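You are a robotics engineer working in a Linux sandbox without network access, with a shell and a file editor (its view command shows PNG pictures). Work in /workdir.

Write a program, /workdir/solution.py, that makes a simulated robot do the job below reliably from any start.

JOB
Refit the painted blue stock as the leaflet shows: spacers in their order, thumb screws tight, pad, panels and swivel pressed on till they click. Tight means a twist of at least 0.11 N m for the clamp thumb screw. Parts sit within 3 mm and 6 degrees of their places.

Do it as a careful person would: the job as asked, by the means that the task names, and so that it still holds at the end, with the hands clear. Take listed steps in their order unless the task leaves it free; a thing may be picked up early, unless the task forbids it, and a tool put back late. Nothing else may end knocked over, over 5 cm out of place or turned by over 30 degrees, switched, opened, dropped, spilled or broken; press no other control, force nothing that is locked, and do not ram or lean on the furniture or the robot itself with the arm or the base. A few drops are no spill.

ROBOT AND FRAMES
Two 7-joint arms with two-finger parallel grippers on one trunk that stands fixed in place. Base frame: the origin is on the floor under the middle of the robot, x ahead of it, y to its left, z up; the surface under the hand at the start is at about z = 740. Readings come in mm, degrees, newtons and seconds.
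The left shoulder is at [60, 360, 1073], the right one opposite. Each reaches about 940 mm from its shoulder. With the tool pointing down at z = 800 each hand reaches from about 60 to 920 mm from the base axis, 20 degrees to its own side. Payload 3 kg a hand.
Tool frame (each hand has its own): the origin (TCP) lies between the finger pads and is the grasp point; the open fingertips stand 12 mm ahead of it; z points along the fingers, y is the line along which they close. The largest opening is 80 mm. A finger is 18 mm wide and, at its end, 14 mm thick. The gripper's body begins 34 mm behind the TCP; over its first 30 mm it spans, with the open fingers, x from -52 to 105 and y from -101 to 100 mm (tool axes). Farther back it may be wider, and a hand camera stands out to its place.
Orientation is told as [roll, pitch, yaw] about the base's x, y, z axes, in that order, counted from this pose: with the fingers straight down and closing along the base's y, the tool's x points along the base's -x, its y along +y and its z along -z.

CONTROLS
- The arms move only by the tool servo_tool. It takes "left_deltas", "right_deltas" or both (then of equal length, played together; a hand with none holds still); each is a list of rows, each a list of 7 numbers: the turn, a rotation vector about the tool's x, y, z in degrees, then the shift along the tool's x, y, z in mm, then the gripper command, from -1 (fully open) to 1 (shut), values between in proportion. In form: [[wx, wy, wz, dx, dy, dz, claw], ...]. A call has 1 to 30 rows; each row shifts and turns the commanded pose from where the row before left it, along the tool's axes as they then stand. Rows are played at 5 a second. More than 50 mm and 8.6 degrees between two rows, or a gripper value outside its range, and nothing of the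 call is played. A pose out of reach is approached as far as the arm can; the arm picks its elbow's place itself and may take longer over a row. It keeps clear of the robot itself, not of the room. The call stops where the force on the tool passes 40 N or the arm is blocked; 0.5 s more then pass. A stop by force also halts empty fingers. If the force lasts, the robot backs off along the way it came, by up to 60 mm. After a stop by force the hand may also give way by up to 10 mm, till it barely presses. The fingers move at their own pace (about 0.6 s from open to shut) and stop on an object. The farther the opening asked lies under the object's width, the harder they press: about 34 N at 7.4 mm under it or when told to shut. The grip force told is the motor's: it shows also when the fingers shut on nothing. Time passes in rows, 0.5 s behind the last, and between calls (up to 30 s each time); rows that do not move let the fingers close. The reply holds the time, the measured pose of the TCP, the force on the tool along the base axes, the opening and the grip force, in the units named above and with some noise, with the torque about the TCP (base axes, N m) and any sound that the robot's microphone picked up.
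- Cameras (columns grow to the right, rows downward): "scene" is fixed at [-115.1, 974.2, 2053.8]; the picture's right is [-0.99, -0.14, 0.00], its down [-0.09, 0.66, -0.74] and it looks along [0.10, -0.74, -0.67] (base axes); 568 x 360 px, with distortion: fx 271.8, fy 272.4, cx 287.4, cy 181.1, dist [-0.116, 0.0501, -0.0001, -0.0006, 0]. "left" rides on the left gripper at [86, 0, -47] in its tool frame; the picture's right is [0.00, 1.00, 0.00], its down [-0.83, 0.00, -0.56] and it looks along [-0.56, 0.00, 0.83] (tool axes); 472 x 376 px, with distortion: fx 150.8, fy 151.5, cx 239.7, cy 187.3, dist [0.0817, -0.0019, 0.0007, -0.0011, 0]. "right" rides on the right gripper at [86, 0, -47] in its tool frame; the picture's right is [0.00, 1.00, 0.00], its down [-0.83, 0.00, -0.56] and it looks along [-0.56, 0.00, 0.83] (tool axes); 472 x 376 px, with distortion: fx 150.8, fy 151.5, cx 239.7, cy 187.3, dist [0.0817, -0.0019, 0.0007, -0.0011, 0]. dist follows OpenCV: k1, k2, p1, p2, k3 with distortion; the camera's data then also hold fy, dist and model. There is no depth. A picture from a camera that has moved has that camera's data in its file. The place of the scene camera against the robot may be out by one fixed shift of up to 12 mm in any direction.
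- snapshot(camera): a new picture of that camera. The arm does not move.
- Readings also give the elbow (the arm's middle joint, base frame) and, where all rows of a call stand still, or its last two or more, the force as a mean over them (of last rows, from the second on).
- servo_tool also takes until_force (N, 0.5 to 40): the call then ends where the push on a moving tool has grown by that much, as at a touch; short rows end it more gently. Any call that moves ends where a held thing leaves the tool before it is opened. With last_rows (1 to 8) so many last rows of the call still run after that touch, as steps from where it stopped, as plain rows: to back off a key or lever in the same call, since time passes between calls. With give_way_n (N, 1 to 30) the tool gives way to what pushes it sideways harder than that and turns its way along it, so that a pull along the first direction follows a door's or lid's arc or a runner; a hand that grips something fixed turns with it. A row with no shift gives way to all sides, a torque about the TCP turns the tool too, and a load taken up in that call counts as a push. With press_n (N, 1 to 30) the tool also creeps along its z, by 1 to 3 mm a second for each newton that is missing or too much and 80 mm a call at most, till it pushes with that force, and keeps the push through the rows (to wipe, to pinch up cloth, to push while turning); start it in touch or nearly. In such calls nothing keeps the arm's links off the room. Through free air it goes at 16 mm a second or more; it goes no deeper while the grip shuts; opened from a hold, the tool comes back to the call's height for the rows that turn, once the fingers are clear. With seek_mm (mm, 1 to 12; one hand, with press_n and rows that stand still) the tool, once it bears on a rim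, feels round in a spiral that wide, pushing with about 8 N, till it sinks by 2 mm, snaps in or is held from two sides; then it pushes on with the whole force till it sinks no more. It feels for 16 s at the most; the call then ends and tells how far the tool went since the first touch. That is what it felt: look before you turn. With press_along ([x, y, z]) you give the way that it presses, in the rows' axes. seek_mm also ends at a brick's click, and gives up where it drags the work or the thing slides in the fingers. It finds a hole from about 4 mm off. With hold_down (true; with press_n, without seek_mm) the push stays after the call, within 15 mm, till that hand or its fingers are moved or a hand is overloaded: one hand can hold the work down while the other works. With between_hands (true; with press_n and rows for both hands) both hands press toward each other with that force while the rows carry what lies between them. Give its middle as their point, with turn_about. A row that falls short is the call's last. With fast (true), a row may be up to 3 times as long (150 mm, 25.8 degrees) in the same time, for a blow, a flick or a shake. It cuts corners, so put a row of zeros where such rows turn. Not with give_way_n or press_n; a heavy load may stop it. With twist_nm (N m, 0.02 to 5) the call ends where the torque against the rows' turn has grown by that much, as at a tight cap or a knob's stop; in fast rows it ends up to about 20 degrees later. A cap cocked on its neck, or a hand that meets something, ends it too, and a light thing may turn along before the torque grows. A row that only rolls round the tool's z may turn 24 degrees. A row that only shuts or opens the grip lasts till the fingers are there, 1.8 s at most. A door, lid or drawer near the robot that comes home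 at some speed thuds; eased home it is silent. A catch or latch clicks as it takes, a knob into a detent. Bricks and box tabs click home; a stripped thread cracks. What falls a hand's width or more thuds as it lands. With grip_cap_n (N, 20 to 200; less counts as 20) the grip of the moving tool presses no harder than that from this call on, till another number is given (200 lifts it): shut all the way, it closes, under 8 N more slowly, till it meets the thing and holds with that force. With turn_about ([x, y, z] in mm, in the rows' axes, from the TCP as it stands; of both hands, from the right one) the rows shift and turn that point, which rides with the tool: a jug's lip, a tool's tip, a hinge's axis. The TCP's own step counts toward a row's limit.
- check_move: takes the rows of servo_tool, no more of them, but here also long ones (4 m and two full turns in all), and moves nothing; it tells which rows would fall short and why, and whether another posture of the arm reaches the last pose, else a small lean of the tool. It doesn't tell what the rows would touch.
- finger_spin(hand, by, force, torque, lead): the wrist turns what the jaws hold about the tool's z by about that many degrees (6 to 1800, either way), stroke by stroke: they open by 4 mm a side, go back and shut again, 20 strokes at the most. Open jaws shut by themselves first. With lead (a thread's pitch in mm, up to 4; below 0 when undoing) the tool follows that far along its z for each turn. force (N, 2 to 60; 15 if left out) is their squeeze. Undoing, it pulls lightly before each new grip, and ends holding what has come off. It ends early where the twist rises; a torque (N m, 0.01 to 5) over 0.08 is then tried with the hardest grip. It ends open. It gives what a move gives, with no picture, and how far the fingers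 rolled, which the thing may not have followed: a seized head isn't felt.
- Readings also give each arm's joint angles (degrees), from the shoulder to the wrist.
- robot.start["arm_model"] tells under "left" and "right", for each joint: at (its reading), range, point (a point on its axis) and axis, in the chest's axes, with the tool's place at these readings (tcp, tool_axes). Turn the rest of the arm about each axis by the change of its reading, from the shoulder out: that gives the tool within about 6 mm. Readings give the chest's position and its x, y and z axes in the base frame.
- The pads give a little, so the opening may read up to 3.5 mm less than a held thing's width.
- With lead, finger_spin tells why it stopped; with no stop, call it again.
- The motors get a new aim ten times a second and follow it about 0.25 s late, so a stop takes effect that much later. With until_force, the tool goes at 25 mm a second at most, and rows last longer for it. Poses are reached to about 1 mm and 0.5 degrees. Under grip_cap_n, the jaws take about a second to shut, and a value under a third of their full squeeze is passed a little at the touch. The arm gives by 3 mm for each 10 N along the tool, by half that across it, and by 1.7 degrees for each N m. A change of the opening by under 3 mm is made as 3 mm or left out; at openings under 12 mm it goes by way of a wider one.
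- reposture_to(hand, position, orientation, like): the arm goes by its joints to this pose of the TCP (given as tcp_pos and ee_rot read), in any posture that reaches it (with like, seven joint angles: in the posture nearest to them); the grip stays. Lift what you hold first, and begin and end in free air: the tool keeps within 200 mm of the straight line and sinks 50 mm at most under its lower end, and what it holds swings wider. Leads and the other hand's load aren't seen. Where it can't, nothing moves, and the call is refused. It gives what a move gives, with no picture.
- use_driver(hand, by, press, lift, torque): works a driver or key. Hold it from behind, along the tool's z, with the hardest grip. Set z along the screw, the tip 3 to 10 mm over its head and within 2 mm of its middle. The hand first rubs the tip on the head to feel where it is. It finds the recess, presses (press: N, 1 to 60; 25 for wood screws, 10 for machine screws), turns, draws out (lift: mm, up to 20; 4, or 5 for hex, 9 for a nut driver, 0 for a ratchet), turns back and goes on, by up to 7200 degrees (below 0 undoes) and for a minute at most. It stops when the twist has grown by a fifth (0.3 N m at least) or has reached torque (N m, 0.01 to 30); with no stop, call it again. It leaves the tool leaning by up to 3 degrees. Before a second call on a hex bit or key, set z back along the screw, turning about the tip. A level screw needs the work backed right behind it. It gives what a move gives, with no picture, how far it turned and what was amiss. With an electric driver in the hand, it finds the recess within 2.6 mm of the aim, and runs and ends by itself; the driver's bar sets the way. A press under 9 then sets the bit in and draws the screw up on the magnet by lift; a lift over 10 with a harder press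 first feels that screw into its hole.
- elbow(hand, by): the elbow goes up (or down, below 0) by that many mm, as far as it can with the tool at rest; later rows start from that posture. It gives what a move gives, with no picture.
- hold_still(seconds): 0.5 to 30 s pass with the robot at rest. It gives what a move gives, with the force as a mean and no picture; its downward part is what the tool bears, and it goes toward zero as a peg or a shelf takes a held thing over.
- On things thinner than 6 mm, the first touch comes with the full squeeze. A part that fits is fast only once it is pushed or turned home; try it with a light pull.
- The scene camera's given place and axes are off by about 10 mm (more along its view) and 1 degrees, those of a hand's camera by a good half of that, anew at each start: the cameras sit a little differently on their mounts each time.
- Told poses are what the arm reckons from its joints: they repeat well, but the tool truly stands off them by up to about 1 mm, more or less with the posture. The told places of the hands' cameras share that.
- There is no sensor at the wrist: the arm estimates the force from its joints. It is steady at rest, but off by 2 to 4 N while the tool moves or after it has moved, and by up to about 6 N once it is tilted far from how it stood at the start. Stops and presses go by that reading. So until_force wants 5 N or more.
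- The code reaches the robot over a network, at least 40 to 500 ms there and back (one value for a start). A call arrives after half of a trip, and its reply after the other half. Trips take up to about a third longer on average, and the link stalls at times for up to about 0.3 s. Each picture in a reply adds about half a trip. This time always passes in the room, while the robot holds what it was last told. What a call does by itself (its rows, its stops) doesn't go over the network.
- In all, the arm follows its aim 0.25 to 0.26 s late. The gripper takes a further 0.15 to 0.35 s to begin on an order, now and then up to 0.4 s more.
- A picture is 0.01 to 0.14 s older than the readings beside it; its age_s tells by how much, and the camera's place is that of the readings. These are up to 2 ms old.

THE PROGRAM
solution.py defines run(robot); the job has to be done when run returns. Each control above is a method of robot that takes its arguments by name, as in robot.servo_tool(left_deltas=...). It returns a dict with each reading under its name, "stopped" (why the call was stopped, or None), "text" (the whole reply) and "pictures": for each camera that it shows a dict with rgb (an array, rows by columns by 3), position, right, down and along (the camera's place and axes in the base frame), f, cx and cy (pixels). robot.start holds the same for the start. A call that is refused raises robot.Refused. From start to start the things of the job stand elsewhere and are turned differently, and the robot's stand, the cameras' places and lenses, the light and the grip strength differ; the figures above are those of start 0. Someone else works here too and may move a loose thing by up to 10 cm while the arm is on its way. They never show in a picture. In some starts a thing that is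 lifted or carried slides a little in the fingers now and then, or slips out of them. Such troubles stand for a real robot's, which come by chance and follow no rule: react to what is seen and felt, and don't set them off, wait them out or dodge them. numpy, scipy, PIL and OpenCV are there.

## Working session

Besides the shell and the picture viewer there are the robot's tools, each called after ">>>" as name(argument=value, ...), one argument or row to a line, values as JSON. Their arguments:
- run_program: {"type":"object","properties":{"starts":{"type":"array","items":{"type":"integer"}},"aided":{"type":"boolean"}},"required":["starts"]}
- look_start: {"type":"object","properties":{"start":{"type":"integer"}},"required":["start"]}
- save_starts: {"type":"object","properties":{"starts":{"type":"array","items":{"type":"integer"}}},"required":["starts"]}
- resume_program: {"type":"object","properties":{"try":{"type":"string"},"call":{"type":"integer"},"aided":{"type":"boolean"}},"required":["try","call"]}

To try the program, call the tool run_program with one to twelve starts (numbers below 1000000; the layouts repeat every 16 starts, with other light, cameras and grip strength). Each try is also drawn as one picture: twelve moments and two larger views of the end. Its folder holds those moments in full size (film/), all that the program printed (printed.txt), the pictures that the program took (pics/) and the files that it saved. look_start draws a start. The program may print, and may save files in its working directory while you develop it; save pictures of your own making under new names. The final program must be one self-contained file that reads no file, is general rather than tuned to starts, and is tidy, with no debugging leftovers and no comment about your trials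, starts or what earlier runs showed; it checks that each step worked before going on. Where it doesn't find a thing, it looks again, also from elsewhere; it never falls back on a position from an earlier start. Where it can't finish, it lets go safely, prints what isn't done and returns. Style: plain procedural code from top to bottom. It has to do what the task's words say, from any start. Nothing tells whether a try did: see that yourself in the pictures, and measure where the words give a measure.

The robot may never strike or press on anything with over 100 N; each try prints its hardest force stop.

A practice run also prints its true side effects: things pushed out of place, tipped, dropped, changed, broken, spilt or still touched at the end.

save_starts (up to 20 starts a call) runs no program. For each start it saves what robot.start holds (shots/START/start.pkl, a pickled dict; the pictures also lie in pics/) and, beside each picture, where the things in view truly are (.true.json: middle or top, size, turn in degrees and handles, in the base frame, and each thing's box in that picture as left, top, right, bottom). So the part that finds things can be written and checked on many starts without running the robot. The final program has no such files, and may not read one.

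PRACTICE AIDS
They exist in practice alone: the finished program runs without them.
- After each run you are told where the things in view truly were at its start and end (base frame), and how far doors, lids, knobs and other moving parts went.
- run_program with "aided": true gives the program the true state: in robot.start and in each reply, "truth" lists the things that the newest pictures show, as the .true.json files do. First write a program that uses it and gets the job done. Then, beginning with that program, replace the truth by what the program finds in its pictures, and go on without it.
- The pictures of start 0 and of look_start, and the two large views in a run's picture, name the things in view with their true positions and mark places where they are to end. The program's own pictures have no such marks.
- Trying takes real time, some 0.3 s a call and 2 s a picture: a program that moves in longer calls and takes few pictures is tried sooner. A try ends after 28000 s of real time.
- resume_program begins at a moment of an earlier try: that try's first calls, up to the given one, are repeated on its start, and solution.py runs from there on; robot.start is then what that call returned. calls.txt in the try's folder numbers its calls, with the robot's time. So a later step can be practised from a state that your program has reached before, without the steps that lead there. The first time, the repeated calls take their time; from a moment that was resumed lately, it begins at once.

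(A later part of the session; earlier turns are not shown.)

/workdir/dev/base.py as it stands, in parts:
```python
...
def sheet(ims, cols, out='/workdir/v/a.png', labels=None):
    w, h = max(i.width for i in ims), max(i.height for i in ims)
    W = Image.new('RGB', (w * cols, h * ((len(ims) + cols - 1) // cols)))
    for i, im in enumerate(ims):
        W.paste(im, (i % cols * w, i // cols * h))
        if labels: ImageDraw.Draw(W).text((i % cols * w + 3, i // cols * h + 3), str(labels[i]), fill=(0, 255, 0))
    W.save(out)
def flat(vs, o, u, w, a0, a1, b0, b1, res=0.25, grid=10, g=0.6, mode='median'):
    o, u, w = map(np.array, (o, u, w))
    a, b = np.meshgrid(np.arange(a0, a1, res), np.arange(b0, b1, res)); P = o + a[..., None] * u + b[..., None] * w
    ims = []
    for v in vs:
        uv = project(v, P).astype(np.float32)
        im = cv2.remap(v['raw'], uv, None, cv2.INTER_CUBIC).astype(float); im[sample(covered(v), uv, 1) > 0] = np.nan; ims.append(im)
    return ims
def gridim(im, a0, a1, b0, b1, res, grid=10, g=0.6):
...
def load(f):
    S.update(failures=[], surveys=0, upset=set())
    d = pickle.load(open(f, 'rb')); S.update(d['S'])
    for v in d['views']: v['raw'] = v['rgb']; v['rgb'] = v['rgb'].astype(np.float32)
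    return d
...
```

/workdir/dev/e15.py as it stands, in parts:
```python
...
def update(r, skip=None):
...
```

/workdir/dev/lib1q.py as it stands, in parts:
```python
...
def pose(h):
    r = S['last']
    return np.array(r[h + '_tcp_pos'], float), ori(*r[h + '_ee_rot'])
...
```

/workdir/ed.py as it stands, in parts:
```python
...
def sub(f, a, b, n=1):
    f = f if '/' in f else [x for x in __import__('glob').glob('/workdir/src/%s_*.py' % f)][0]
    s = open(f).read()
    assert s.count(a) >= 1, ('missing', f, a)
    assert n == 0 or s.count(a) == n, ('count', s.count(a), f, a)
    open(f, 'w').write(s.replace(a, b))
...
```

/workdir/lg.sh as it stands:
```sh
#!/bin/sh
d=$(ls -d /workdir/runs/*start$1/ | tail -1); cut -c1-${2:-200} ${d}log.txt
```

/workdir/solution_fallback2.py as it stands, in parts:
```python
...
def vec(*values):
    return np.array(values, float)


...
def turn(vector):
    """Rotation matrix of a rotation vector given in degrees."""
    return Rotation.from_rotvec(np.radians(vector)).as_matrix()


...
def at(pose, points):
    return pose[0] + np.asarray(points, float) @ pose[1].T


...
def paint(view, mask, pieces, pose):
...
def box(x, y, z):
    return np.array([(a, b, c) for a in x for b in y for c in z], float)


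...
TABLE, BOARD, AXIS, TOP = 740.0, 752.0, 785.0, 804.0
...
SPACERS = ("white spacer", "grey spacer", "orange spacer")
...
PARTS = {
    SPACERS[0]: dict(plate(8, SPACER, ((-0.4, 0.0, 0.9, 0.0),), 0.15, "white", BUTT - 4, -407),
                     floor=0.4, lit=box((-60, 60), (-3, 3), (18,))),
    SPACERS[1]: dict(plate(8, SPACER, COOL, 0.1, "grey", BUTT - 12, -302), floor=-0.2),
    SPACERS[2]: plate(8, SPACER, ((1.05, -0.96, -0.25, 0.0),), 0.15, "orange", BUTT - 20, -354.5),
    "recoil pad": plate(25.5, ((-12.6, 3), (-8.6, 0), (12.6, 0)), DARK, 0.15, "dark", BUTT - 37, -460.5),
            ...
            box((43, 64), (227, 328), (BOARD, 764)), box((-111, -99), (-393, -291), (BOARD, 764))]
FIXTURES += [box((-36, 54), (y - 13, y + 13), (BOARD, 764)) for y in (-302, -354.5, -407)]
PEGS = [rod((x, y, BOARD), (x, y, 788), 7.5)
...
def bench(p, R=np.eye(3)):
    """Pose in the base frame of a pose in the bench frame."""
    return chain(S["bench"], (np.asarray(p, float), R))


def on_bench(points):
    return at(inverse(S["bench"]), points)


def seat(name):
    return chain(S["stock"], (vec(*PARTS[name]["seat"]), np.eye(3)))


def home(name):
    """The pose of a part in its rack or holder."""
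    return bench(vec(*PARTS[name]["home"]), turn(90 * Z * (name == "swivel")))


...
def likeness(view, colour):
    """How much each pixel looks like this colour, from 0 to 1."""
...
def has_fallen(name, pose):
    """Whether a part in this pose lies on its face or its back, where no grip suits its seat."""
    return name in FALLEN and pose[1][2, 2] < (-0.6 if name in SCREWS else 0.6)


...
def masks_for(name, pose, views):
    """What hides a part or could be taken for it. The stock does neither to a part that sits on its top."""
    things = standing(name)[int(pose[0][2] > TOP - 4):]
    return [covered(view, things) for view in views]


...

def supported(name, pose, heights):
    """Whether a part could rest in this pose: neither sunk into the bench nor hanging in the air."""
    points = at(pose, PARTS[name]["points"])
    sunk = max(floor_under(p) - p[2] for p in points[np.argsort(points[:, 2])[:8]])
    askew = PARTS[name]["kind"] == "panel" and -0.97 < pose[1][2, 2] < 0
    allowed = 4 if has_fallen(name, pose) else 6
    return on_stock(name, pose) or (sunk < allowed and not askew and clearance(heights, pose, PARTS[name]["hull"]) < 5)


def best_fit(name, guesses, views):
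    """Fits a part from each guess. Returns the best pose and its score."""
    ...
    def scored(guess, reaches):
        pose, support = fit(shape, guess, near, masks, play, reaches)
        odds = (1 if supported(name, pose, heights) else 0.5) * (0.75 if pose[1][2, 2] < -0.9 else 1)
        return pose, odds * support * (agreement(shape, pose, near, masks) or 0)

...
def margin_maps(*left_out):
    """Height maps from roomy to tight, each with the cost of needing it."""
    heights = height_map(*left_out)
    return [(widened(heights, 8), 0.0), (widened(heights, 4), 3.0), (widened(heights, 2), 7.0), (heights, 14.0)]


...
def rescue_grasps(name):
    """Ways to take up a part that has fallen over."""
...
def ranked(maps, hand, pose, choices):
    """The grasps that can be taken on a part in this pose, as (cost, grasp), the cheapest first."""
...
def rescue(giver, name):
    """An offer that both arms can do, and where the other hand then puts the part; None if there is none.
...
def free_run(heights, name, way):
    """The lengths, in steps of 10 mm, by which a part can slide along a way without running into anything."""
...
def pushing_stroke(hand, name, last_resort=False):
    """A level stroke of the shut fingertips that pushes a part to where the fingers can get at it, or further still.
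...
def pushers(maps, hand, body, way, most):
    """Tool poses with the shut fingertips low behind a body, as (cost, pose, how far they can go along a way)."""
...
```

```bash
cd /workdir && cat > dev/ck1.py <<'E'
exec(open('dev/base.py').read())
def posts(pose, views, masks):
    shape = dict(PARTS['cheek rest'], pieces=PARTS['cheek rest']['pieces'][1:])
    out=[]
    for view, hidden in zip(views, masks):
        hidden = paint(view, hidden.copy(), PARTS['cheek rest']['pieces'][:1], pose)
        m = paint(view, np.zeros_like(hidden), shape['pieces'], pose)
        out.append(likeness(view, 'grey')[(m > hidden)])
    out=np.concatenate(out)
    return out.mean() if len(out) else -1
n=0
for f in sorted(glob.glob('runs/08[4-9]_*/fit*.pkl')):
    d = pickle.load(open(f,'rb'))
    if d['name']!='cheek rest' or len(d['guesses'])<5: continue
    d = load(f); views=d['views']; pose=d['result'][0]
    if has_fallen('cheek rest', pose): continue
    G=d['guesses']; a=[g for g in G if g[1][:,0]@pose[1][:,0]>0]; b=[g for g in G if g[1][:,0]@pose[1][:,0]<0]
    ra,rb=best_fit('cheek rest',a,views),best_fit('cheek rest',b,views)
    m=masks_for('cheek rest',pose,views)
    print(f[5:], on_bench(pose[0]).round(), 'right %.2f wrong %.2f | posts %.2f %.2f'%(ra[1],rb[1],posts(ra[0],views,m),posts(rb[0],views,m)), flush=True)
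E
timeout 560 python3 dev/ck1.py
```

```text
084_start85/fit027.pkl [-128. -146.  770.] right 0.42 wrong 0.26 | posts 0.82 0.07
084_start85/fit081.pkl [-119. -104.  769.] right 0.44 wrong 0.11 | posts 0.86 0.07
084_start86/fit021.pkl [-177. -170.  771.] right 0.64 wrong 0.15 | posts 0.91 0.12
084_start86/fit075.pkl [-119. -106.  770.] right 0.42 wrong 0.28 | posts 0.82 0.09
084_start87/fit087.pkl [-111.  -43.  771.] right 0.47 wrong 0.30 | posts 0.79 0.12
084_start88/fit026.pkl [-136. -244.  771.] right 0.43 wrong 0.32 | posts 0.83 0.10
084_start89/fit027.pkl [-197. -316.  770.] right 0.55 wrong 0.15 | posts 0.88 0.13
084_start89/fit081.pkl [-139.  -80.  770.] right 0.68 wrong 0.32 | posts 0.91 0.08
084_start90/fit038.pkl [-153. -204.  771.] right 0.50 wrong 0.14 | posts 0.81 0.07
084_start90/fit095.pkl [-118. -104.  771.] right 0.42 wrong 0.27 | posts 0.86 0.09
084_start91/fit074.pkl [-116. -474.  771.] right 0.41 wrong 0.13 | posts 0.79 0.09
084_start92/fit022.pkl [-134. -181.  771.] right 0.55 wrong 0.16 | posts 0.81 0.02
084_start92/fit076.pkl [-119. -103.  770.] right 0.46 wrong 0.27 | posts 0.83 0.06
084_start93/fit139.pkl [-133. -472.  770.] right 0.46 wrong 0.09 | posts 0.76 0.02
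084_start94/fit076.pkl [-151.    3.  771.] right 0.41 wrong 0.20 | posts 0.93 0.06
084_start95/fit071.pkl [-124.  -72.  770.] right 0.41 wrong 0.11 | posts 0.85 0.03
084_start95/fit081.pkl [-129.  -75.  770.] right 0.43 wrong 0.11 | posts 0.82 0.02
084_start95/fit086.pkl [-118.  -81.  770.] right 0.48 wrong 0.11 | posts 0.71 0.04
084_start96/fit076.pkl [-153. -468.  770.] right 0.51 wrong 0.30 | posts 0.76 0.17
087_start104/fit026.pkl [-137. -243.  771.] right 0.41 wrong 0.10 | posts 0.84 0.07
087_start104/fit080.pkl [-120. -104.  771.] right 0.40 wrong 0.11 | posts 0.90 0.09
087_start105/fit027.pkl [-198. -317.  770.] right 0.49 wrong 0.15 | posts 0.84 0.05
087_start105/fit081.pkl [-142.  -78.  771.] right 0.50 wrong 0.28 | posts 0.88 0.06
087_start105/fit098.pkl [-178. -123.  771.] right 0.54 wrong 0.23 | posts 0.83 0.03
087_start106/fit086.pkl [-117. -105.  770.] right 0.42 wrong 0.24 | posts 0.70 0.02
087_start107/fit071.pkl [-118. -471.  771.] right 0.47 wrong 0.15 | posts 0.82 0.03
087_start109/fit076.pkl [-133. -472.  770.] right 0.46 wrong 0.12 | posts 0.79 0.06
087_start110/fit076.pkl [-149.    6.  770.] right 0.43 wrong 0.12 | posts 0.95 0.13
087_start116/fit021.pkl [-151. -170.  771.] right 0.52 wrong 0.24 | posts 0.80 0.08
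087_start116/fit085.pkl [-118. -105.  770.] right 0.40 wrong 0.22 | posts 0.89 0.10
087_start119/fit125.pkl [-111.  -43.  771.] right 0.43 wrong 0.29 | posts 0.70 0.10
087_start119/fit130.pkl [-118.  -55.  770.] right 0.42 wrong 0.24 | posts 0.66 0.03
087_start97/fit026.pkl [-143. -218.  770.] right 0.51 wrong 0.12 | posts 0.85 0.09
087_start98/fit076.pkl [-136. -378.  771.] right 0.41 wrong 0.21 | posts 0.86 0.02
087_start98/fit081.pkl [-119. -104.  770.] right 0.50 wrong 0.37 | posts 0.72 0.16
087_start99/fit076.pkl [-173. -424.  770.] right 0.46 wrong 0.26 | posts 0.87 0.09
089_start209/fit026.pkl [-143. -218.  770.] right 0.50 wrong 0.24 | posts 0.84 0.10
089_start209/fit080.pkl [-118. -104.  769.] right 0.44 wrong 0.22 | posts 0.87 0.19
089_start210/fit084.pkl [-121. -105.  771.] right 0.42 wrong 0.28 | posts 0.92 0.14
```

```bash
cd /workdir && python3 - <<'E'
import json,glob,os
L=[]
for f in glob.glob('runs/088_start209/pics/*.json'):
    n=os.path.basename(f)[:-5]; k,h=n.split('_'); d=json.load(open(f))
    L.append((int(k),h,d['position'],d['along'],d['right']))
S=[l for l in sorted(L) if 150<l[0]<300]
for l in S: print(l[0],l[1],l[2],[round(x,2) for x in l[3]])
E
sed -n '150,260p' runs/088_start209/calls.txt | awk '{printf "%s:%s:%s ", $1,$2,substr($4,1,5)} END {print ""}'
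```

```text
154 left [386.2, 27.5, 896.1] [0.36, -0.43, -0.83]
158 left [379.6, -48.8, 896.3] [0.36, -0.44, -0.82]
161 left [366.1, 29.4, 864.5] [0.42, -0.38, -0.82]
168 left [542.2, 88.0, 874.5] [-0.56, -0.01, -0.83]
186 right [559.6, -12.3, 934.1] [0.56, -0.0, -0.83]
190 right [504.6, 42.7, 934.5] [0.56, -0.0, -0.83]
194 right [559.8, 98.2, 935.3] [0.56, 0.0, -0.83]
198 right [569.1, -159.9, 896.1] [0.56, 0.0, -0.83]
203 right [513.6, -214.0, 896.8] [0.56, -0.01, -0.83]
207 right [567.8, -269.8, 896.4] [0.56, 0.0, -0.83]
210 right [497.0, -212.5, 863.2] [0.56, -0.0, -0.83]
221 right [567.9, -158.6, 896.7] [0.56, 0.0, -0.83]
225 right [512.9, -213.8, 897.3] [0.56, 0.0, -0.83]
229 right [567.5, -268.4, 897.0] [0.56, -0.0, -0.83]
239 right [414.4, 112.3, 950.9] [0.33, 0.01, -0.95]
244 right [564.8, -47.4, 950.2] [0.56, -0.0, -0.83]
248 right [415.2, -147.5, 950.1] [0.33, -0.0, -0.94]
254 left [417.6, 330.8, 950.4] [0.32, -0.0, -0.95]
259 left [566.3, 380.9, 950.7] [0.56, 0.0, -0.83]
263 left [566.1, 581.7, 950.1] [0.56, -0.0, -0.83]
267 left [416.7, 560.8, 950.7] [0.32, 0.0, -0.95]
274 right [568.6, -246.9, 889.6] [0.56, -0.0, -0.83]
278 right [512.7, -190.8, 889.6] [0.56, -0.0, -0.83]
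282 right [567.8, -136.2, 889.6] [0.56, -0.0, -0.83]
291 left [472.1, 212.0, 950.2] [0.33, 0.01, -0.94]
295 left [621.3, 261.7, 950.4] [0.56, -0.01, -0.83]
299 left [621.3, 460.8, 951.1] [0.56, 0.0, -0.83]
150:202.4:servo 151:202.6:check 152:203.5:servo 153:209.2:servo 154:211.8:repos 155:212.5:check 156:215.7:servo 157:216.8:servo 158:217.0:snaps 159:217.3:check 160:218.4:servo 161:219.6:servo 162:219.7:snaps 163:220.0:check 164:221.1:servo 165:222.2:servo 166:222.4:snaps 167:223.2:check 168:225.1:servo 169:226.1:servo 170:226.3:snaps 171:226.6:check 172:227.7:servo 173:228.9:servo 174:229.1:snaps 175:229.4:check 176:230.5:servo 177:231.7:servo 178:231.8:snaps 179:232.5:check 180:233.8:servo 181:234.0:snaps 182:236.1:servo 183:237.3:servo 184:238.7:servo 185:239.9:servo 186:240.8:servo 187:242.1:servo 188:242.6:check 189:243.9:servo 190:245.0:servo 191:245.2:snaps 192:245.5:check 193:246.7:servo 194:247.7:servo 195:247.9:snaps 196:248.2:check 197:249.3:servo 198:250.4:servo 199:250.6:snaps 200:252.6:check 201:255.0:servo 202:258.1:servo 203:259.0:servo 204:259.2:check 205:262.8:servo 206:263.7:servo 207:264.8:servo 208:264.9:snaps 209:265.3:check 210:267.2:servo 211:268.3:servo 212:268.5:snaps 213:268.8:check 214:270.7:servo 215:271.8:servo 216:271.9:snaps 217:272.2:check 218:274.8:servo 219:275.0:check 220:277.5:servo 221:279.3:servo 222:279.5:snaps 223:279.8:check 224:281.3:servo 225:282.5:servo 226:282.7:snaps 227:283.0:check 228:284.7:servo 229:285.8:servo 230:286.0:snaps 231:286.3:check 232:288.6:servo 233:290.4:servo 234:290.6:snaps 235:291.9:check 236:293.5:servo 237:294.0:check 238:296.5:servo 239:297.6:servo 240:297.8:snaps 241:298.1:check 242:299.2:servo 243:300.3:servo 244:300.5:snaps 245:300.8:check 246:301.9:servo 247:303.0:servo 248:303.2:snaps 249:305.2:check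 250:307.9:servo 251:315.6:servo 252:316.5:servo 253:316.7:check 254:319.8:servo 255:320.9:servo 256:321.0:snaps 257:321.3:check 258:323.6:servo 259:324.7:servo 260:324.9:snaps 
```

```bash
cd /workdir && python3 - <<'E'
from PIL import Image, ImageDraw
ids=['207_right','210_right','221_right','225_right','229_right','278_right']
W,H=472,376
im=Image.new('RGB',(630*3,500*2))
for i,n in enumerate(ids):
    a=Image.open('runs/088_start209/pics/%s.png'%n).convert('RGB').crop((78,20,393,270)).resize((630,500),Image.BICUBIC); ImageDraw.Draw(a).text((4,4),n,fill='yellow'); im.paste(a,(630*(i%3),500*(i//3)))
im.save('v/a.png')
E
sed -n '120,200p' dev/trace.py
```

```text
    if RESUME:
        st = pickle.load(open(RESUME, 'rb')); DBG['calls'] = int(RESUME[-8:-4]) if 'state' in RESUME else 0
        if 'S' in st:
            st['S']['poses'][st['name']] = st['result'][0]; st = st['S']
        if EXP:
            S.update(st, robot=Counting(robot)); return EXP()
        def prepare():
            S.update(st); S.setdefault('failures', []); S.setdefault('stale', False); S.setdefault('stuck', set()); S.setdefault('upset', set()); S.setdefault('latched', False); S['upset'] |= UPSET; return True
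        ORDER = [n for n in ORDER if n not in st['done']]
        if 'left_tcp_pos' not in robot.start: robot.start.update(st['reply'])
    _run(Counting(robot))
    log('END real %.0f' % (time.time() - DBG['t0']))
    S['robot'].snapshot(camera='left'); st = true_of('butt stock', S['stock'][0])
    if st:
        for n in ORDER:
            P = PARTS[n]['points']; R = turn((st['yaw'] + 90) * Z); want = np.array(st['centre']) + R @ (vec(*PARTS[n]['seat']) + (P.min(0) + P.max(0)) / 2)
            t = true_of(KEY[n], want)
            if t: log('FINAL', n, t['centre'] - want, 'yaw', t['yaw'] - st['yaw'], 'tilt', t['tilt'])
```

View /workdir/v/a.png

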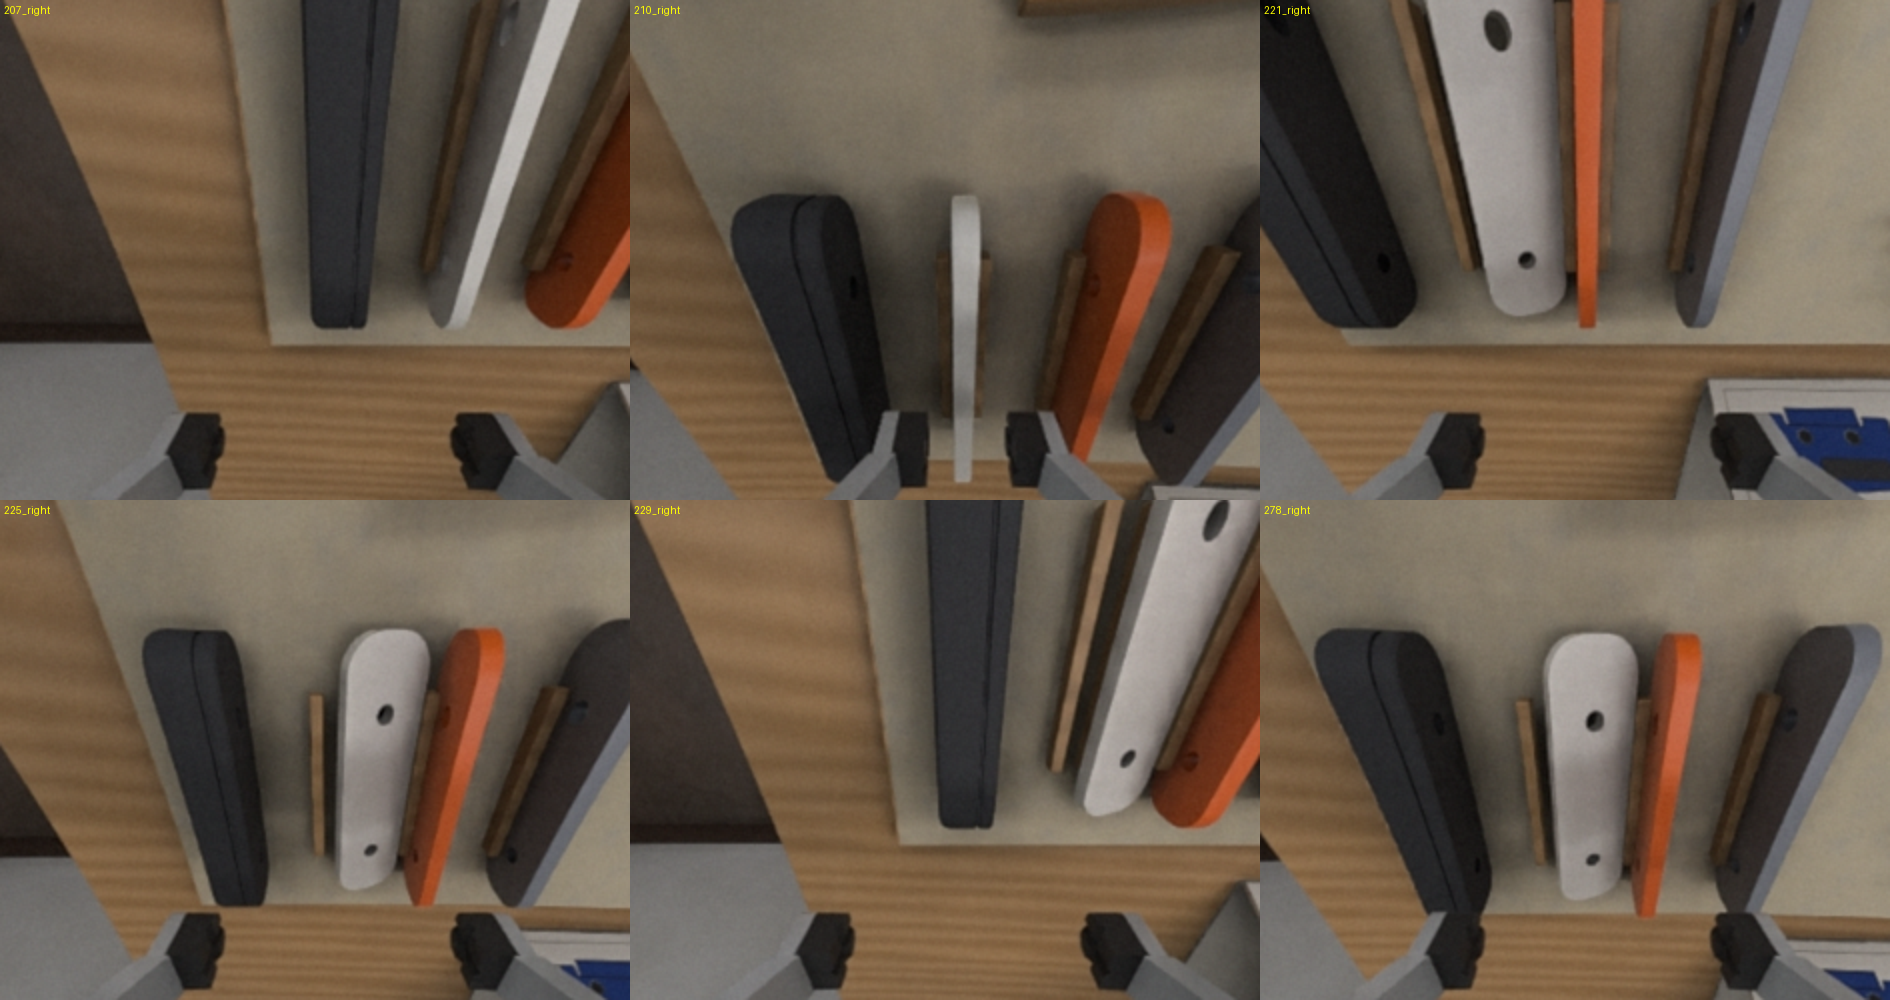

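```bash
cd /workdir && cat ed.py | head -30; cat dev/mc.py; cat opt.sh; python3 - <<'E'
exec(open('ed.py').read())
sub('e','''def supported(name, pose, heights):''','''def post_share(pose, views, masks):
    """How much the places of the cheek rest's posts look like steel. Its body looks much the same either way round."""
    body, *posts = PARTS["cheek rest"]["pieces"]
    seen = np.concatenate([likeness(view, "grey")[paint(view, np.zeros_like(hidden), posts, pose)
                                                  > paint(view, hidden.copy(), [body], pose)]
                           for view, hidden in zip(views, masks)])
    return seen.mean() if len(seen) > 30 else 0.5


def supported(name, pose, heights):''')
sub('e','''        return pose, odds * support *''','''        if shape is PARTS["cheek rest"]:
            odds *= min(1.0, 0.3 + 1.2 * post_share(pose, near, masks))
        return pose, odds * support *''')
E
./opt.sh "MAXTRY=1"
```

```text
import sys
def sub(f, a, b, n=1):
    f = f if '/' in f else [x for x in __import__('glob').glob('/workdir/src/%s_*.py' % f)][0]
    s = open(f).read()
    assert s.count(a) >= 1, ('missing', f, a)
    assert n == 0 or s.count(a) == n, ('count', s.count(a), f, a)
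    open(f, 'w').write(s.replace(a, b))
def fn(f, name, text):
    import re
    f = [x for x in __import__('glob').glob('/workdir/src/%s_*.py' % f)][0]
    s = open(f).read()
    m = re.search(r'^def %s\(.*?(?=^\S|\Z)' % name, s, re.S | re.M)
    m2 = re.search(r'^def %s\(.*?\n(?=\n\n\S|\Z)' % name, s, re.S | re.M)
    assert m2, name
    end = m2.end()
    if not text: end = min(len(s), end + 2)
    open(f, 'w').write(s[:m2.start()] + (text.strip('\n') + '\n' if text else '') + s[end:])
exec(open('/workdir/dev/base.py').read())
reachable = lambda *a: True; S.update(failures=[], upset=set(), stuck=set())
LAY = pickle.load(open('/workdir/dev/layouts.pkl', 'rb'))
def quick(hand, name):
    maps = margin_maps(name)
    return bool(ranked(maps, hand, S['poses'][name], grasps(name)))
def flatpose(name, x, y, yaw, rng):
    k = PARTS[name]['kind']; R = turn(yaw * Z)
    if k == 'screw': R = R @ turn(-rng.choice([67, 90]) * Y)
    p = bench(vec(x, y, 0))[0]; f = floor_under(p)
    return vec(p[0], p[1], f - (PARTS[name]['points'] @ R.T)[:, 2].min() - (4 if k == 'panel' else 0)), R
if sys.argv[1] == 'c':
    d = load('/workdir/runs/045_start3/fit113.pkl'); S['poses']['carbon panel'] = d['result'][0]; del S['poses'][SCREWS[1]]
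    t = time.time(); q = pushing_stroke('left', 'carbon panel'); print(q and (on_bench(q[0][0]), lean_and_yaw(q[0][1]), q[1]), time.time() - t); S['poses']['carbon panel'] = q[2]; print(relocation('left','carbon panel',0)); q = levelling_stroke('left', 'carbon panel'); print(q and (on_bench(q[0][0]), lean_and_yaw(q[0][1]), q[1], on_bench(q[2][0]))); sys.exit()
rng = np.random.default_rng(int(sys.argv[1])); stat = {}
for it in range(int(sys.argv[2])):
    s = int(rng.integers(16)); L = LAY[s]; S.update(L, done=set(), poses={k: v for k, v in L['poses'].items() if v is not None})
    name = str(rng.choice(['cheek rest', *SCREWS, 'rubber panel', 'carbon panel']))
    x0, y0, _ = on_bench(S['poses'][name][0])
    if y0 < -560: continue
    hm = height_map(name)
    for _ in range(50):
        a, r = rng.uniform(0, 6.283), rng.uniform(50, 100); x, y = x0 + r * np.cos(a), y0 + r * np.sin(a)
        pose = flatpose(name, x, y, rng.uniform(0, 360), rng); b, own = under(widened(hm, 4), pose, PARTS[name]['hull'])
        if b.max() == floor_under(pose[0]) and on_bench(at(pose, PARTS[name]['hull']))[:, 0].min() > TABLE_FRONT and under(hm, pose, PARTS[name]['hull'])[0].min() == b.max(): break
    else: continue
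    S['poses'][name] = pose; hand = hand_for(name)
    res = 'grip' if quick(hand, name) else 'push' if pushing_stroke(hand, name) else 'FAIL'
    stat[name[:6], res] = stat.get((name[:6], res), 0) + 1
    if res != 'grip': print(s, name, res, on_bench(pose[0]), 'yaw %.0f' % heading(pose[1][:, 1]), 'leaf', on_bench(S['leaflet'][0])[:2], hand, 'reach %.0f' % np.linalg.norm(from_shoulder(hand, (pose[0], DOWN))), flush=True)
print(sorted(stat.items()))
#!/bin/sh
# usage: opt.sh 'python lines'  -> builds traced solution with options
cd /workdir; ./mkall.sh dev/trace.py; python3 - "$1" <<'P'
import sys
s=open('/workdir/solution.py').read().replace('#OPT', sys.argv[1]); open('/workdir/solution.py','w').write(s)
P
```

>>> resume_program(
  try="088_start209",
  call=191,
  aided=true,
)

```text
start 209: the program ran to its end; ended at 398 s after 136 calls; force stops 0; side effects: none; picture: runs/090_start209/film.png
truly, at the start (base frame, mm): white butt spacer middle [585.0, -214.0, 771.0], turned 0.0 degrees; grey butt spacer middle [585.0, -109.0, 771.0], turned 0.0 degrees; orange butt spacer middle [585.0, -162.0, 771.0], turned 0.0 degrees; blue cheek rest middle [417.0, -44.0, 771.0], turned 140.0 degrees; black recoil pad middle [585.0, -268.0, 771.0], turned 0.0 degrees; clamp thumb screw middle [358.0, 242.0, 749.0], turned -129.0 degrees; clamp thumb screw middle [474.0, 114.0, 765.0], turned -51.0 degrees; carbon side panel middle [637.0, 502.0, 764.0], turned -179.0 degrees; rubber grip panel middle [444.0, 339.0, 762.0], turned 69.0 degrees; push button swivel middle [419.0, 395.0, 784.0], turned 0.0 degrees; blue butt stock middle [576.0, 192.0, 785.0], turned -90.0 degrees; beige work board middle [530.0, 120.0, 764.0], turned -90.0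 degrees; stock leaflet middle [813.0, 136.0, 873.0], turned -89.0 degrees
truly, at the end (base frame, mm): white butt spacer middle [585.0, -192.0, 763.0], turned 0.0 degrees; grey butt spacer middle [585.0, -109.0, 771.0], turned 0.0 degrees; orange butt spacer middle [585.0, -162.0, 771.0], turned 0.0 degrees; blue cheek rest middle [457.0, 112.0, 771.0], turned 1.0 degrees; black recoil pad middle [585.0, -268.0, 771.0], turned 0.0 degrees; clamp thumb screw middle [358.0, 242.0, 749.0], turned -129.0 degrees; clamp thumb screw middle [405.0, 280.0, 761.0], turned -163.0 degrees; carbon side panel middle [637.0, 502.0, 764.0], turned -179.0 degrees; rubber grip panel middle [444.0, 339.0, 762.0], turned 69.0 degrees; push button swivel middle [419.0, 395.0, 784.0], turned 0.0 degrees; patch tin middle [665.0, 740.0, 767.0], turned -90.0 degrees; blue butt stock middle [576.0, 192.0, 785.0], turned -90.0 degrees; wooden rod handle middle [810.0, 595.0, 811.0], turned -90.0 degrees; beige work board middle [530.0, 120.0, 764.0], turned -90.0 degrees; yellow spout cap middle [760.0, 665.0, 772.0], turned -90.0 degrees
trying again: the white spacer was not gripped well
```

```bash
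cd /workdir && ./lg.sh 209 200 | tail -32; ls runs/090_start209/*.pkl
```

```text
   7   258       SHORT right [ 0.  -1.2 -3.7] at [538.   90.8 927. ] [-0.5, 0.3, -0.2] J [14.4, 32.6, 33.3, 100.5, -21.6, 54.0, 56.8] F [-1.2  0.8  0.1]
  30   280 calibrated right [-4.3  7.4 -9.3  0.  -0.1 -0. ] [135.7 123.2 108.4]
  30   280    stock [  0.    0.  784.3] yaw 0.1 err [-1.   0.6 -0.7] yaw 0.0
  60   316 calibrated left [  0.3   0.4 -13.   -0.8   0.6   0.6] [137.2 131.5 115.4]
  60   316    stock [  0.    0.  784.8] yaw 0.0 err [-0.1  0.1 -0.2] yaw 0.0
  60   316   survey
  91   349    leaflet [138. -56.   0.] 0.0 score 0.62
  91   349    MISSING ['white spacer']
  91   349    far cheek rest score 0.64 at [-119.1 -105.5  771.9] yaw 91.0 tilt 2.0 | err [-0.6 -1.1  1.7] true yaw 1.0 tilt 0 pics [15]
  91   349    far cheek rest score 0.34 at [-118.6 -106.2  776.3] yaw 91.9 tilt 8.2 | err [-0.5 -1.9  6.8] true yaw 1.0 tilt 0 pics [15]
  91   349    far white spacer score 0.17 at [   7.8 -396.3  757.9] yaw -0.2 tilt 0.9 | err [ -1.1 -12.2  -5.1] true yaw 0.0 tilt 22 pics [15]
  91   349    far white spacer score 0.11 at [ 29.8 435.6 764.2] yaw 85.2 tilt 2.3 | err [ 20.4 819.7   1.2] true yaw 0.0 tilt 22 pics [15]
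  91   349    far white spacer score 0.51 at [-184.8 -422.4  770.5] yaw -89.8 tilt 3.4 | err [-193.7  -38.4    7.5] true yaw 0.0 tilt 22 pics [15]
  91   349    far white spacer score 0.12 at [  32.4 -396.5  757.7] yaw 0.7 tilt 1.2 | err [ 23.5 -12.4  -5.3] true yaw 0.0 tilt 22 pics [15]
  91   349    far white spacer score 0.17 at [   7.7 -396.3  757.9] yaw -0.4 tilt 1.4 | err [ -1.2 -12.2  -5.1] true yaw 0.0 tilt 22 pics [15]
  91   349    far carbon panel score 0.61 at [ 61.2 309.4 763.2] yaw -88.6 tilt 2.9 | err [-0.2 -0.5 -0.2] true yaw -179.0 tilt 0 pics [15]
  91   349    far carbon panel score 0.20 at [-106.7  137.8  765.5] yaw 69.8 tilt 7.9 | err [-167.9 -172.1    2.1] true yaw -179.0 tilt 0 pics [15]
  91   349    far rubber panel score 0.72 at [-131.8  146.2  759.4] yaw -20.9 tilt 1.3 | err [ 0.  -0.8 -0.5] true yaw 69.0 tilt 0 pics [15]
  91   349    far first thumb screw score 0.50 at [-163.1   96.5  765.7] yaw 37.9 tilt 63.2 | err [ 0.5 -0.  -0.9] true yaw -163.0 tilt 67 pics [15]
  91   349    far first thumb screw score 0.31 at [-227.4   57.3  754.5] yaw 119.8 tilt 66.8 | err [-1.3 -0.8  0.6] true yaw -129.0 tilt 67 pics [15]
  91   349    far first thumb screw score 0.14 at [149.8 113.4 755.3] yaw 30.4 tilt 90.1 | err [332.6  21.9  -5.7] true yaw -163.0 tilt 67 pics [15]
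  91   349    far second thumb screw score 0.31 at [-227.4   57.3  754.5] yaw 119.8 tilt 66.8 | err [-1.3 -0.8  0.6] true yaw -129.0 tilt 67 pics [15]
  91   349    far second thumb screw score 0.14 at [149.8 113.4 755.3] yaw 30.4 tilt 90.1 | err [332.6  21.9  -5.7] true yaw -163.0 tilt 67 pics [15]
  91   349 PART white spacer real 116
 103   367    stock [ -1.2   0.3 784. ] yaw -0.0 err [-1.3  0.3 -1. ] yaw 0.0
 115   377    fit white spacer score 0.00 at [-183.9 -398.7  771.9] yaw -90.1 tilt 3.1 | err [-192.8  -14.7    8.9] true yaw 0.0 tilt 22 pics [25]
 115   377    fit white spacer score 0.24 at [-192.1 -429.7  769.8] yaw -89.8 tilt 6.7 | err [-201.   -45.7    6.8] true yaw 0.0 tilt 22 pics [25]
 115   377    far white spacer score 0.16 at [   6.9 -393.8  768.9] yaw 0.5 tilt 0.2 | err [-1.9 -9.7  5.9] true yaw 0.0 tilt 22 pics [25]
 127   385    fit white spacer score 0.21 at [-193.1 -430.6  770. ] yaw -89.8 tilt 3.9 | err [-202.   -46.6    7. ] true yaw 0.0 tilt 22 pics [28]
 128   385   pick right white spacer cost 7.7 lean [0.1 3.9] yaw 90 at [ 0.  0. 20.] cant None
 133   394     shut on 0.0 miss [-0.   0.1  0.2] F [-1.3 -1.5 -0.6] J [-27.0, 13.9, 38.1, 160.5, -33.3, 14.1, -46.9]
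 134   395 TROUBLE <run_path>.Trouble: the white spacer was not gripped well ['f', 'refit', 'bring', 'fetch', 'f', 'pick']
runs/090_start209/fit025.pkl
runs/090_start209/fit028.pkl
runs/090_start209/state0091.pkl
runs/090_start209/survey021.pkl
```

```bash
cd /workdir && cat > dev/lean.py <<'E'
exec(open('/workdir/dev/base.py').read())
reachable = lambda *a: True
st = pickle.load(open('/workdir/runs/090_start209/state0091.pkl', 'rb')); S.update(st)
base = dict(S['poses'])
LAY = pickle.load(open('/workdir/dev/layouts.pkl', 'rb'))
def leaning(y, tilt, x=9, yaw=0, th=7.6):
    R = turn(yaw * Z) @ turn((90 - tilt) * X)
    z = BOARD + abs(19.25 * math.sin(math.radians(tilt))) + th / 2 * math.cos(math.radians(tilt))
    return bench(vec(x, y, z), R)
cases = []
for k, name in enumerate(('white spacer', 'grey spacer', 'orange spacer')):
    for gap in (-433.2, -380.7, -328.2, -275.7):
        if gap < PARTS[name]['home'][1] - 30: continue
        for side in (1, -1):
            if (gap, side) in ((-433.2, 1), (-275.7, -1)): continue
            cases.append((name, k, 'gap %.0f side %d' % (gap, side), (gap - 3.4 * side, 22 * side)))
for name, k, label, (y, tilt) in cases:
    S['poses'] = dict(base); S['done'] = set(SPACERS[:k])
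    for n in SPACERS: S['poses'][n] = home(n)
    for n in S['done']: S['poses'][n] = seat(n)
    S['poses'][name] = pose = leaning(y, tilt)
    P = on_bench(at(pose, PARTS[name]['points'])); hi = P[P[:, 2].argmax()]
    t = time.time(); n = len(ranked(margin_maps(name), 'right', pose, rescue_grasps(name)))
    r = rescue('right', name) if n else None
    q = None if r else pushing_stroke('right', name)
    print(name, label, 'top at y %.0f z %.0f' % tuple(hi[1:]), 'grasps', n, 'rescue', bool(r), 'push', q and (on_bench(q[0][0]), q[1]), '%.0f s' % (time.time() - t), flush=True)
E
timeout 550 python3 dev/lean.py
```

```text
white spacer gap -433 side -1 top at y -413 z 773 grasps 0 rescue False push None 1 s
white spacer gap -381 side 1 top at y -401 z 773 grasps 0 rescue False push None 1 s
white spacer gap -381 side -1 top at y -361 z 773 grasps 0 rescue False push None 0 s
white spacer gap -328 side 1 top at y -348 z 773 grasps 0 rescue False push None 0 s
white spacer gap -328 side -1 top at y -308 z 773 grasps 0 rescue False push None 0 s
white spacer gap -276 side 1 top at y -296 z 773 grasps 0 rescue False push (array([ -77. , -273.1,  766. ]), array([70.  ,  0.05,  0.  ])) 7 s
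grey spacer gap -328 side 1 top at y -348 z 773 grasps 0 rescue False push None 0 s
grey spacer gap -328 side -1 top at y -308 z 773 grasps 0 rescue False push None 1 s
grey spacer gap -276 side 1 top at y -296 z 773 grasps 0 rescue False push (array([ -77. , -273.1,  766. ]), array([70.  ,  0.05,  0.  ])) 8 s
orange spacer gap -381 side 1 top at y -401 z 773 grasps 20 rescue True push None 3 s
orange spacer gap -381 side -1 top at y -361 z 773 grasps 0 rescue False push (array([ -76.03, -399.76,  776.67]), array([28.97,  7.78,  0.  ])) 2 s
orange spacer gap -328 side 1 top at y -348 z 773 grasps 20 rescue True push None 3 s
orange spacer gap -328 side -1 top at y -308 z 773 grasps 20 rescue True push None 3 s
orange spacer gap -276 side 1 top at y -296 z 773 grasps 0 rescue False push (array([ -77. , -273.1,  766. ]), array([70.  ,  0.05,  0.  ])) 9 s
```

```bash
cd /workdir && cat > dev/rack.py <<'E'
exec(open('/workdir/dev/base.py').read())
d = load('/workdir/runs/089_start210/fit079.pkl')
d2 = pickle.load(open('/workdir/runs/089_start210/survey021.pkl','rb'))
R=S['bench'][1]
ims=[]
for v in d['views']:
    for z in (764,):
        im = flat([v], bench(vec(0,0,z))[0], R[:,1], R[:,0], -510, -270, -205, 110, res=0.4)[0]
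        ims.append(gridim(im, -510, -270, -205, 110, 0.4, grid=20))
sheet(ims,3)
E
python3 dev/rack.py
```

```text
(no output)
```

View /workdir/v/a.png

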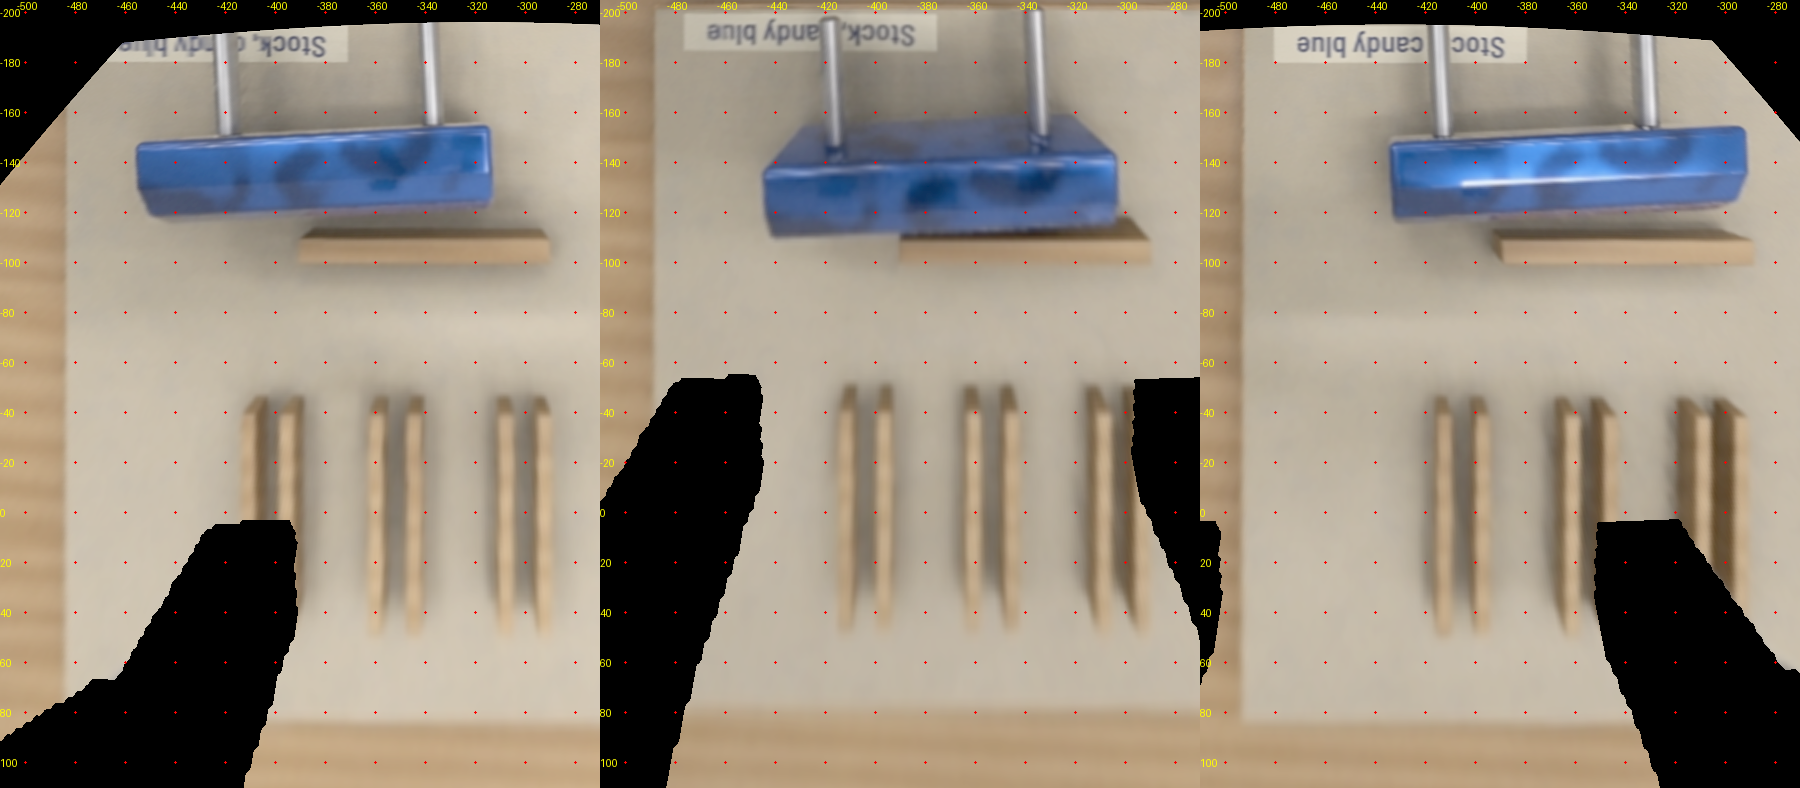

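```bash
cd /workdir && python3 - <<'E'
exec(open('ed.py').read())
sub('d','box((-36, 54), (y - 13, y + 13), (BOARD, 764))','box((-38, 53), (y - 10.5, y + 10.5), (BOARD, 764))')
E
sed -i 's/(gap - 3.4 \* side, 22 \* side)/(gap - 3.4 * side, 22 * side)/' dev/lean.py
cat > dev/lean2.py <<'E'
exec(open('/workdir/dev/lean.py').read().split('cases = []')[0])
name='white spacer'
S['poses'][name]=pose=leaning(-384.1,22)
maps=margin_maps(name); lenient = cv2.erode(maps[-1][0], np.ones((3, 3), np.uint8))
for w in (1,-1):
    way=S['bench'][1]@X*w
    print(w, free_run(lenient,name,way))
    for L in (0,10,20,30,40,50,60):
        after=(pose[0]+L*way,pose[1])
        print('  ',L,[len(ranked(maps[:k],'right',after,rescue_grasps(name))) for k in (2,3,4)])
    P=pushers(maps,'right',at(pose,PARTS[name]['pieces'][0]),way,50); print(len(P), sorted((round(c,1),r) for c,_,r in P)[:5])
E
python3 dev/lean2.py
```

```text
1 [10, 20, 30, 40, 50, 60, 70, 80, 90, 100, 110, 120, 130, 140, 150, 160, 170, 180, 190, 200, 210, 220, 230, 240, 250]
   0 [0, 0, 0]
   10 [0, 0, 0]
   20 [0, 0, 0]
   30 [6, 6, 6]
   40 [14, 14, 18]
   50 [14, 16, 28]
   60 [24, 42, 46]
356 [(6.0, 50), (6.6, 20), (6.6, 30), (6.6, 50), (6.6, 50)]
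-1 [10, 20, 30, 40]
   0 [0, 0, 0]
   10 [0, 0, 0]
   20 [0, 0, 0]
   30 [6, 6, 6]
   40 [6, 6, 10]
   50 [0, 4, 4]
   60 [0, 0, 0]
349 [(3.0, 20), (3.6, 20), (4.3, 20), (4.4, 40), (5.0, 20)]
```

```bash
cd /workdir && timeout 550 python3 dev/lean.py
```

```text
white spacer gap -433 side -1 top at y -413 z 773 grasps 0 rescue False push None 2 s
white spacer gap -381 side 1 top at y -401 z 773 grasps 0 rescue False push (array([ -77. , -378.1,  766. ]), array([70.  ,  0.05,  0.  ])) 4 s
white spacer gap -381 side -1 top at y -361 z 773 grasps 0 rescue False push (array([ -77. , -377.3,  766. ]), array([70.  ,  0.05,  0.  ])) 2 s
white spacer gap -328 side 1 top at y -348 z 773 grasps 0 rescue False push (array([ -76.16, -329.53,  777.19]), array([70.  ,  0.05,  0.  ])) 2 s
white spacer gap -328 side -1 top at y -308 z 773 grasps 0 rescue False push (array([ -76.16, -326.87,  777.16]), array([70.  ,  0.05,  0.  ])) 2 s
white spacer gap -276 side 1 top at y -296 z 773 grasps 0 rescue False push (array([ -77. , -273.1,  766. ]), array([70.  ,  0.05,  0.  ])) 7 s
grey spacer gap -328 side 1 top at y -348 z 773 grasps 0 rescue False push (array([ -77. , -331.6,  766. ]), array([70.  ,  0.05,  0.  ])) 2 s
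grey spacer gap -328 side -1 top at y -308 z 773 grasps 0 rescue False push (array([ -76.16, -326.87,  777.16]), array([70.  ,  0.05,  0.  ])) 3 s
grey spacer gap -276 side 1 top at y -296 z 773 grasps 0 rescue False push (array([ -77. , -273.1,  766. ]), array([70.  ,  0.05,  0.  ])) 10 s
orange spacer gap -381 side 1 top at y -401 z 773 grasps 10 rescue True push None 2 s
orange spacer gap -381 side -1 top at y -361 z 773 grasps 0 rescue False push (array([ -77. , -377.3,  766. ]), array([60.  ,  0.04,  0.  ])) 4 s
orange spacer gap -328 side 1 top at y -348 z 773 grasps 10 rescue True push None 2 s
orange spacer gap -328 side -1 top at y -308 z 773 grasps 10 rescue True push None 3 s
orange spacer gap -276 side 1 top at y -296 z 773 grasps 0 rescue False push (array([ -77. , -273.1,  766. ]), array([70.  ,  0.05,  0.  ])) 11 s
```

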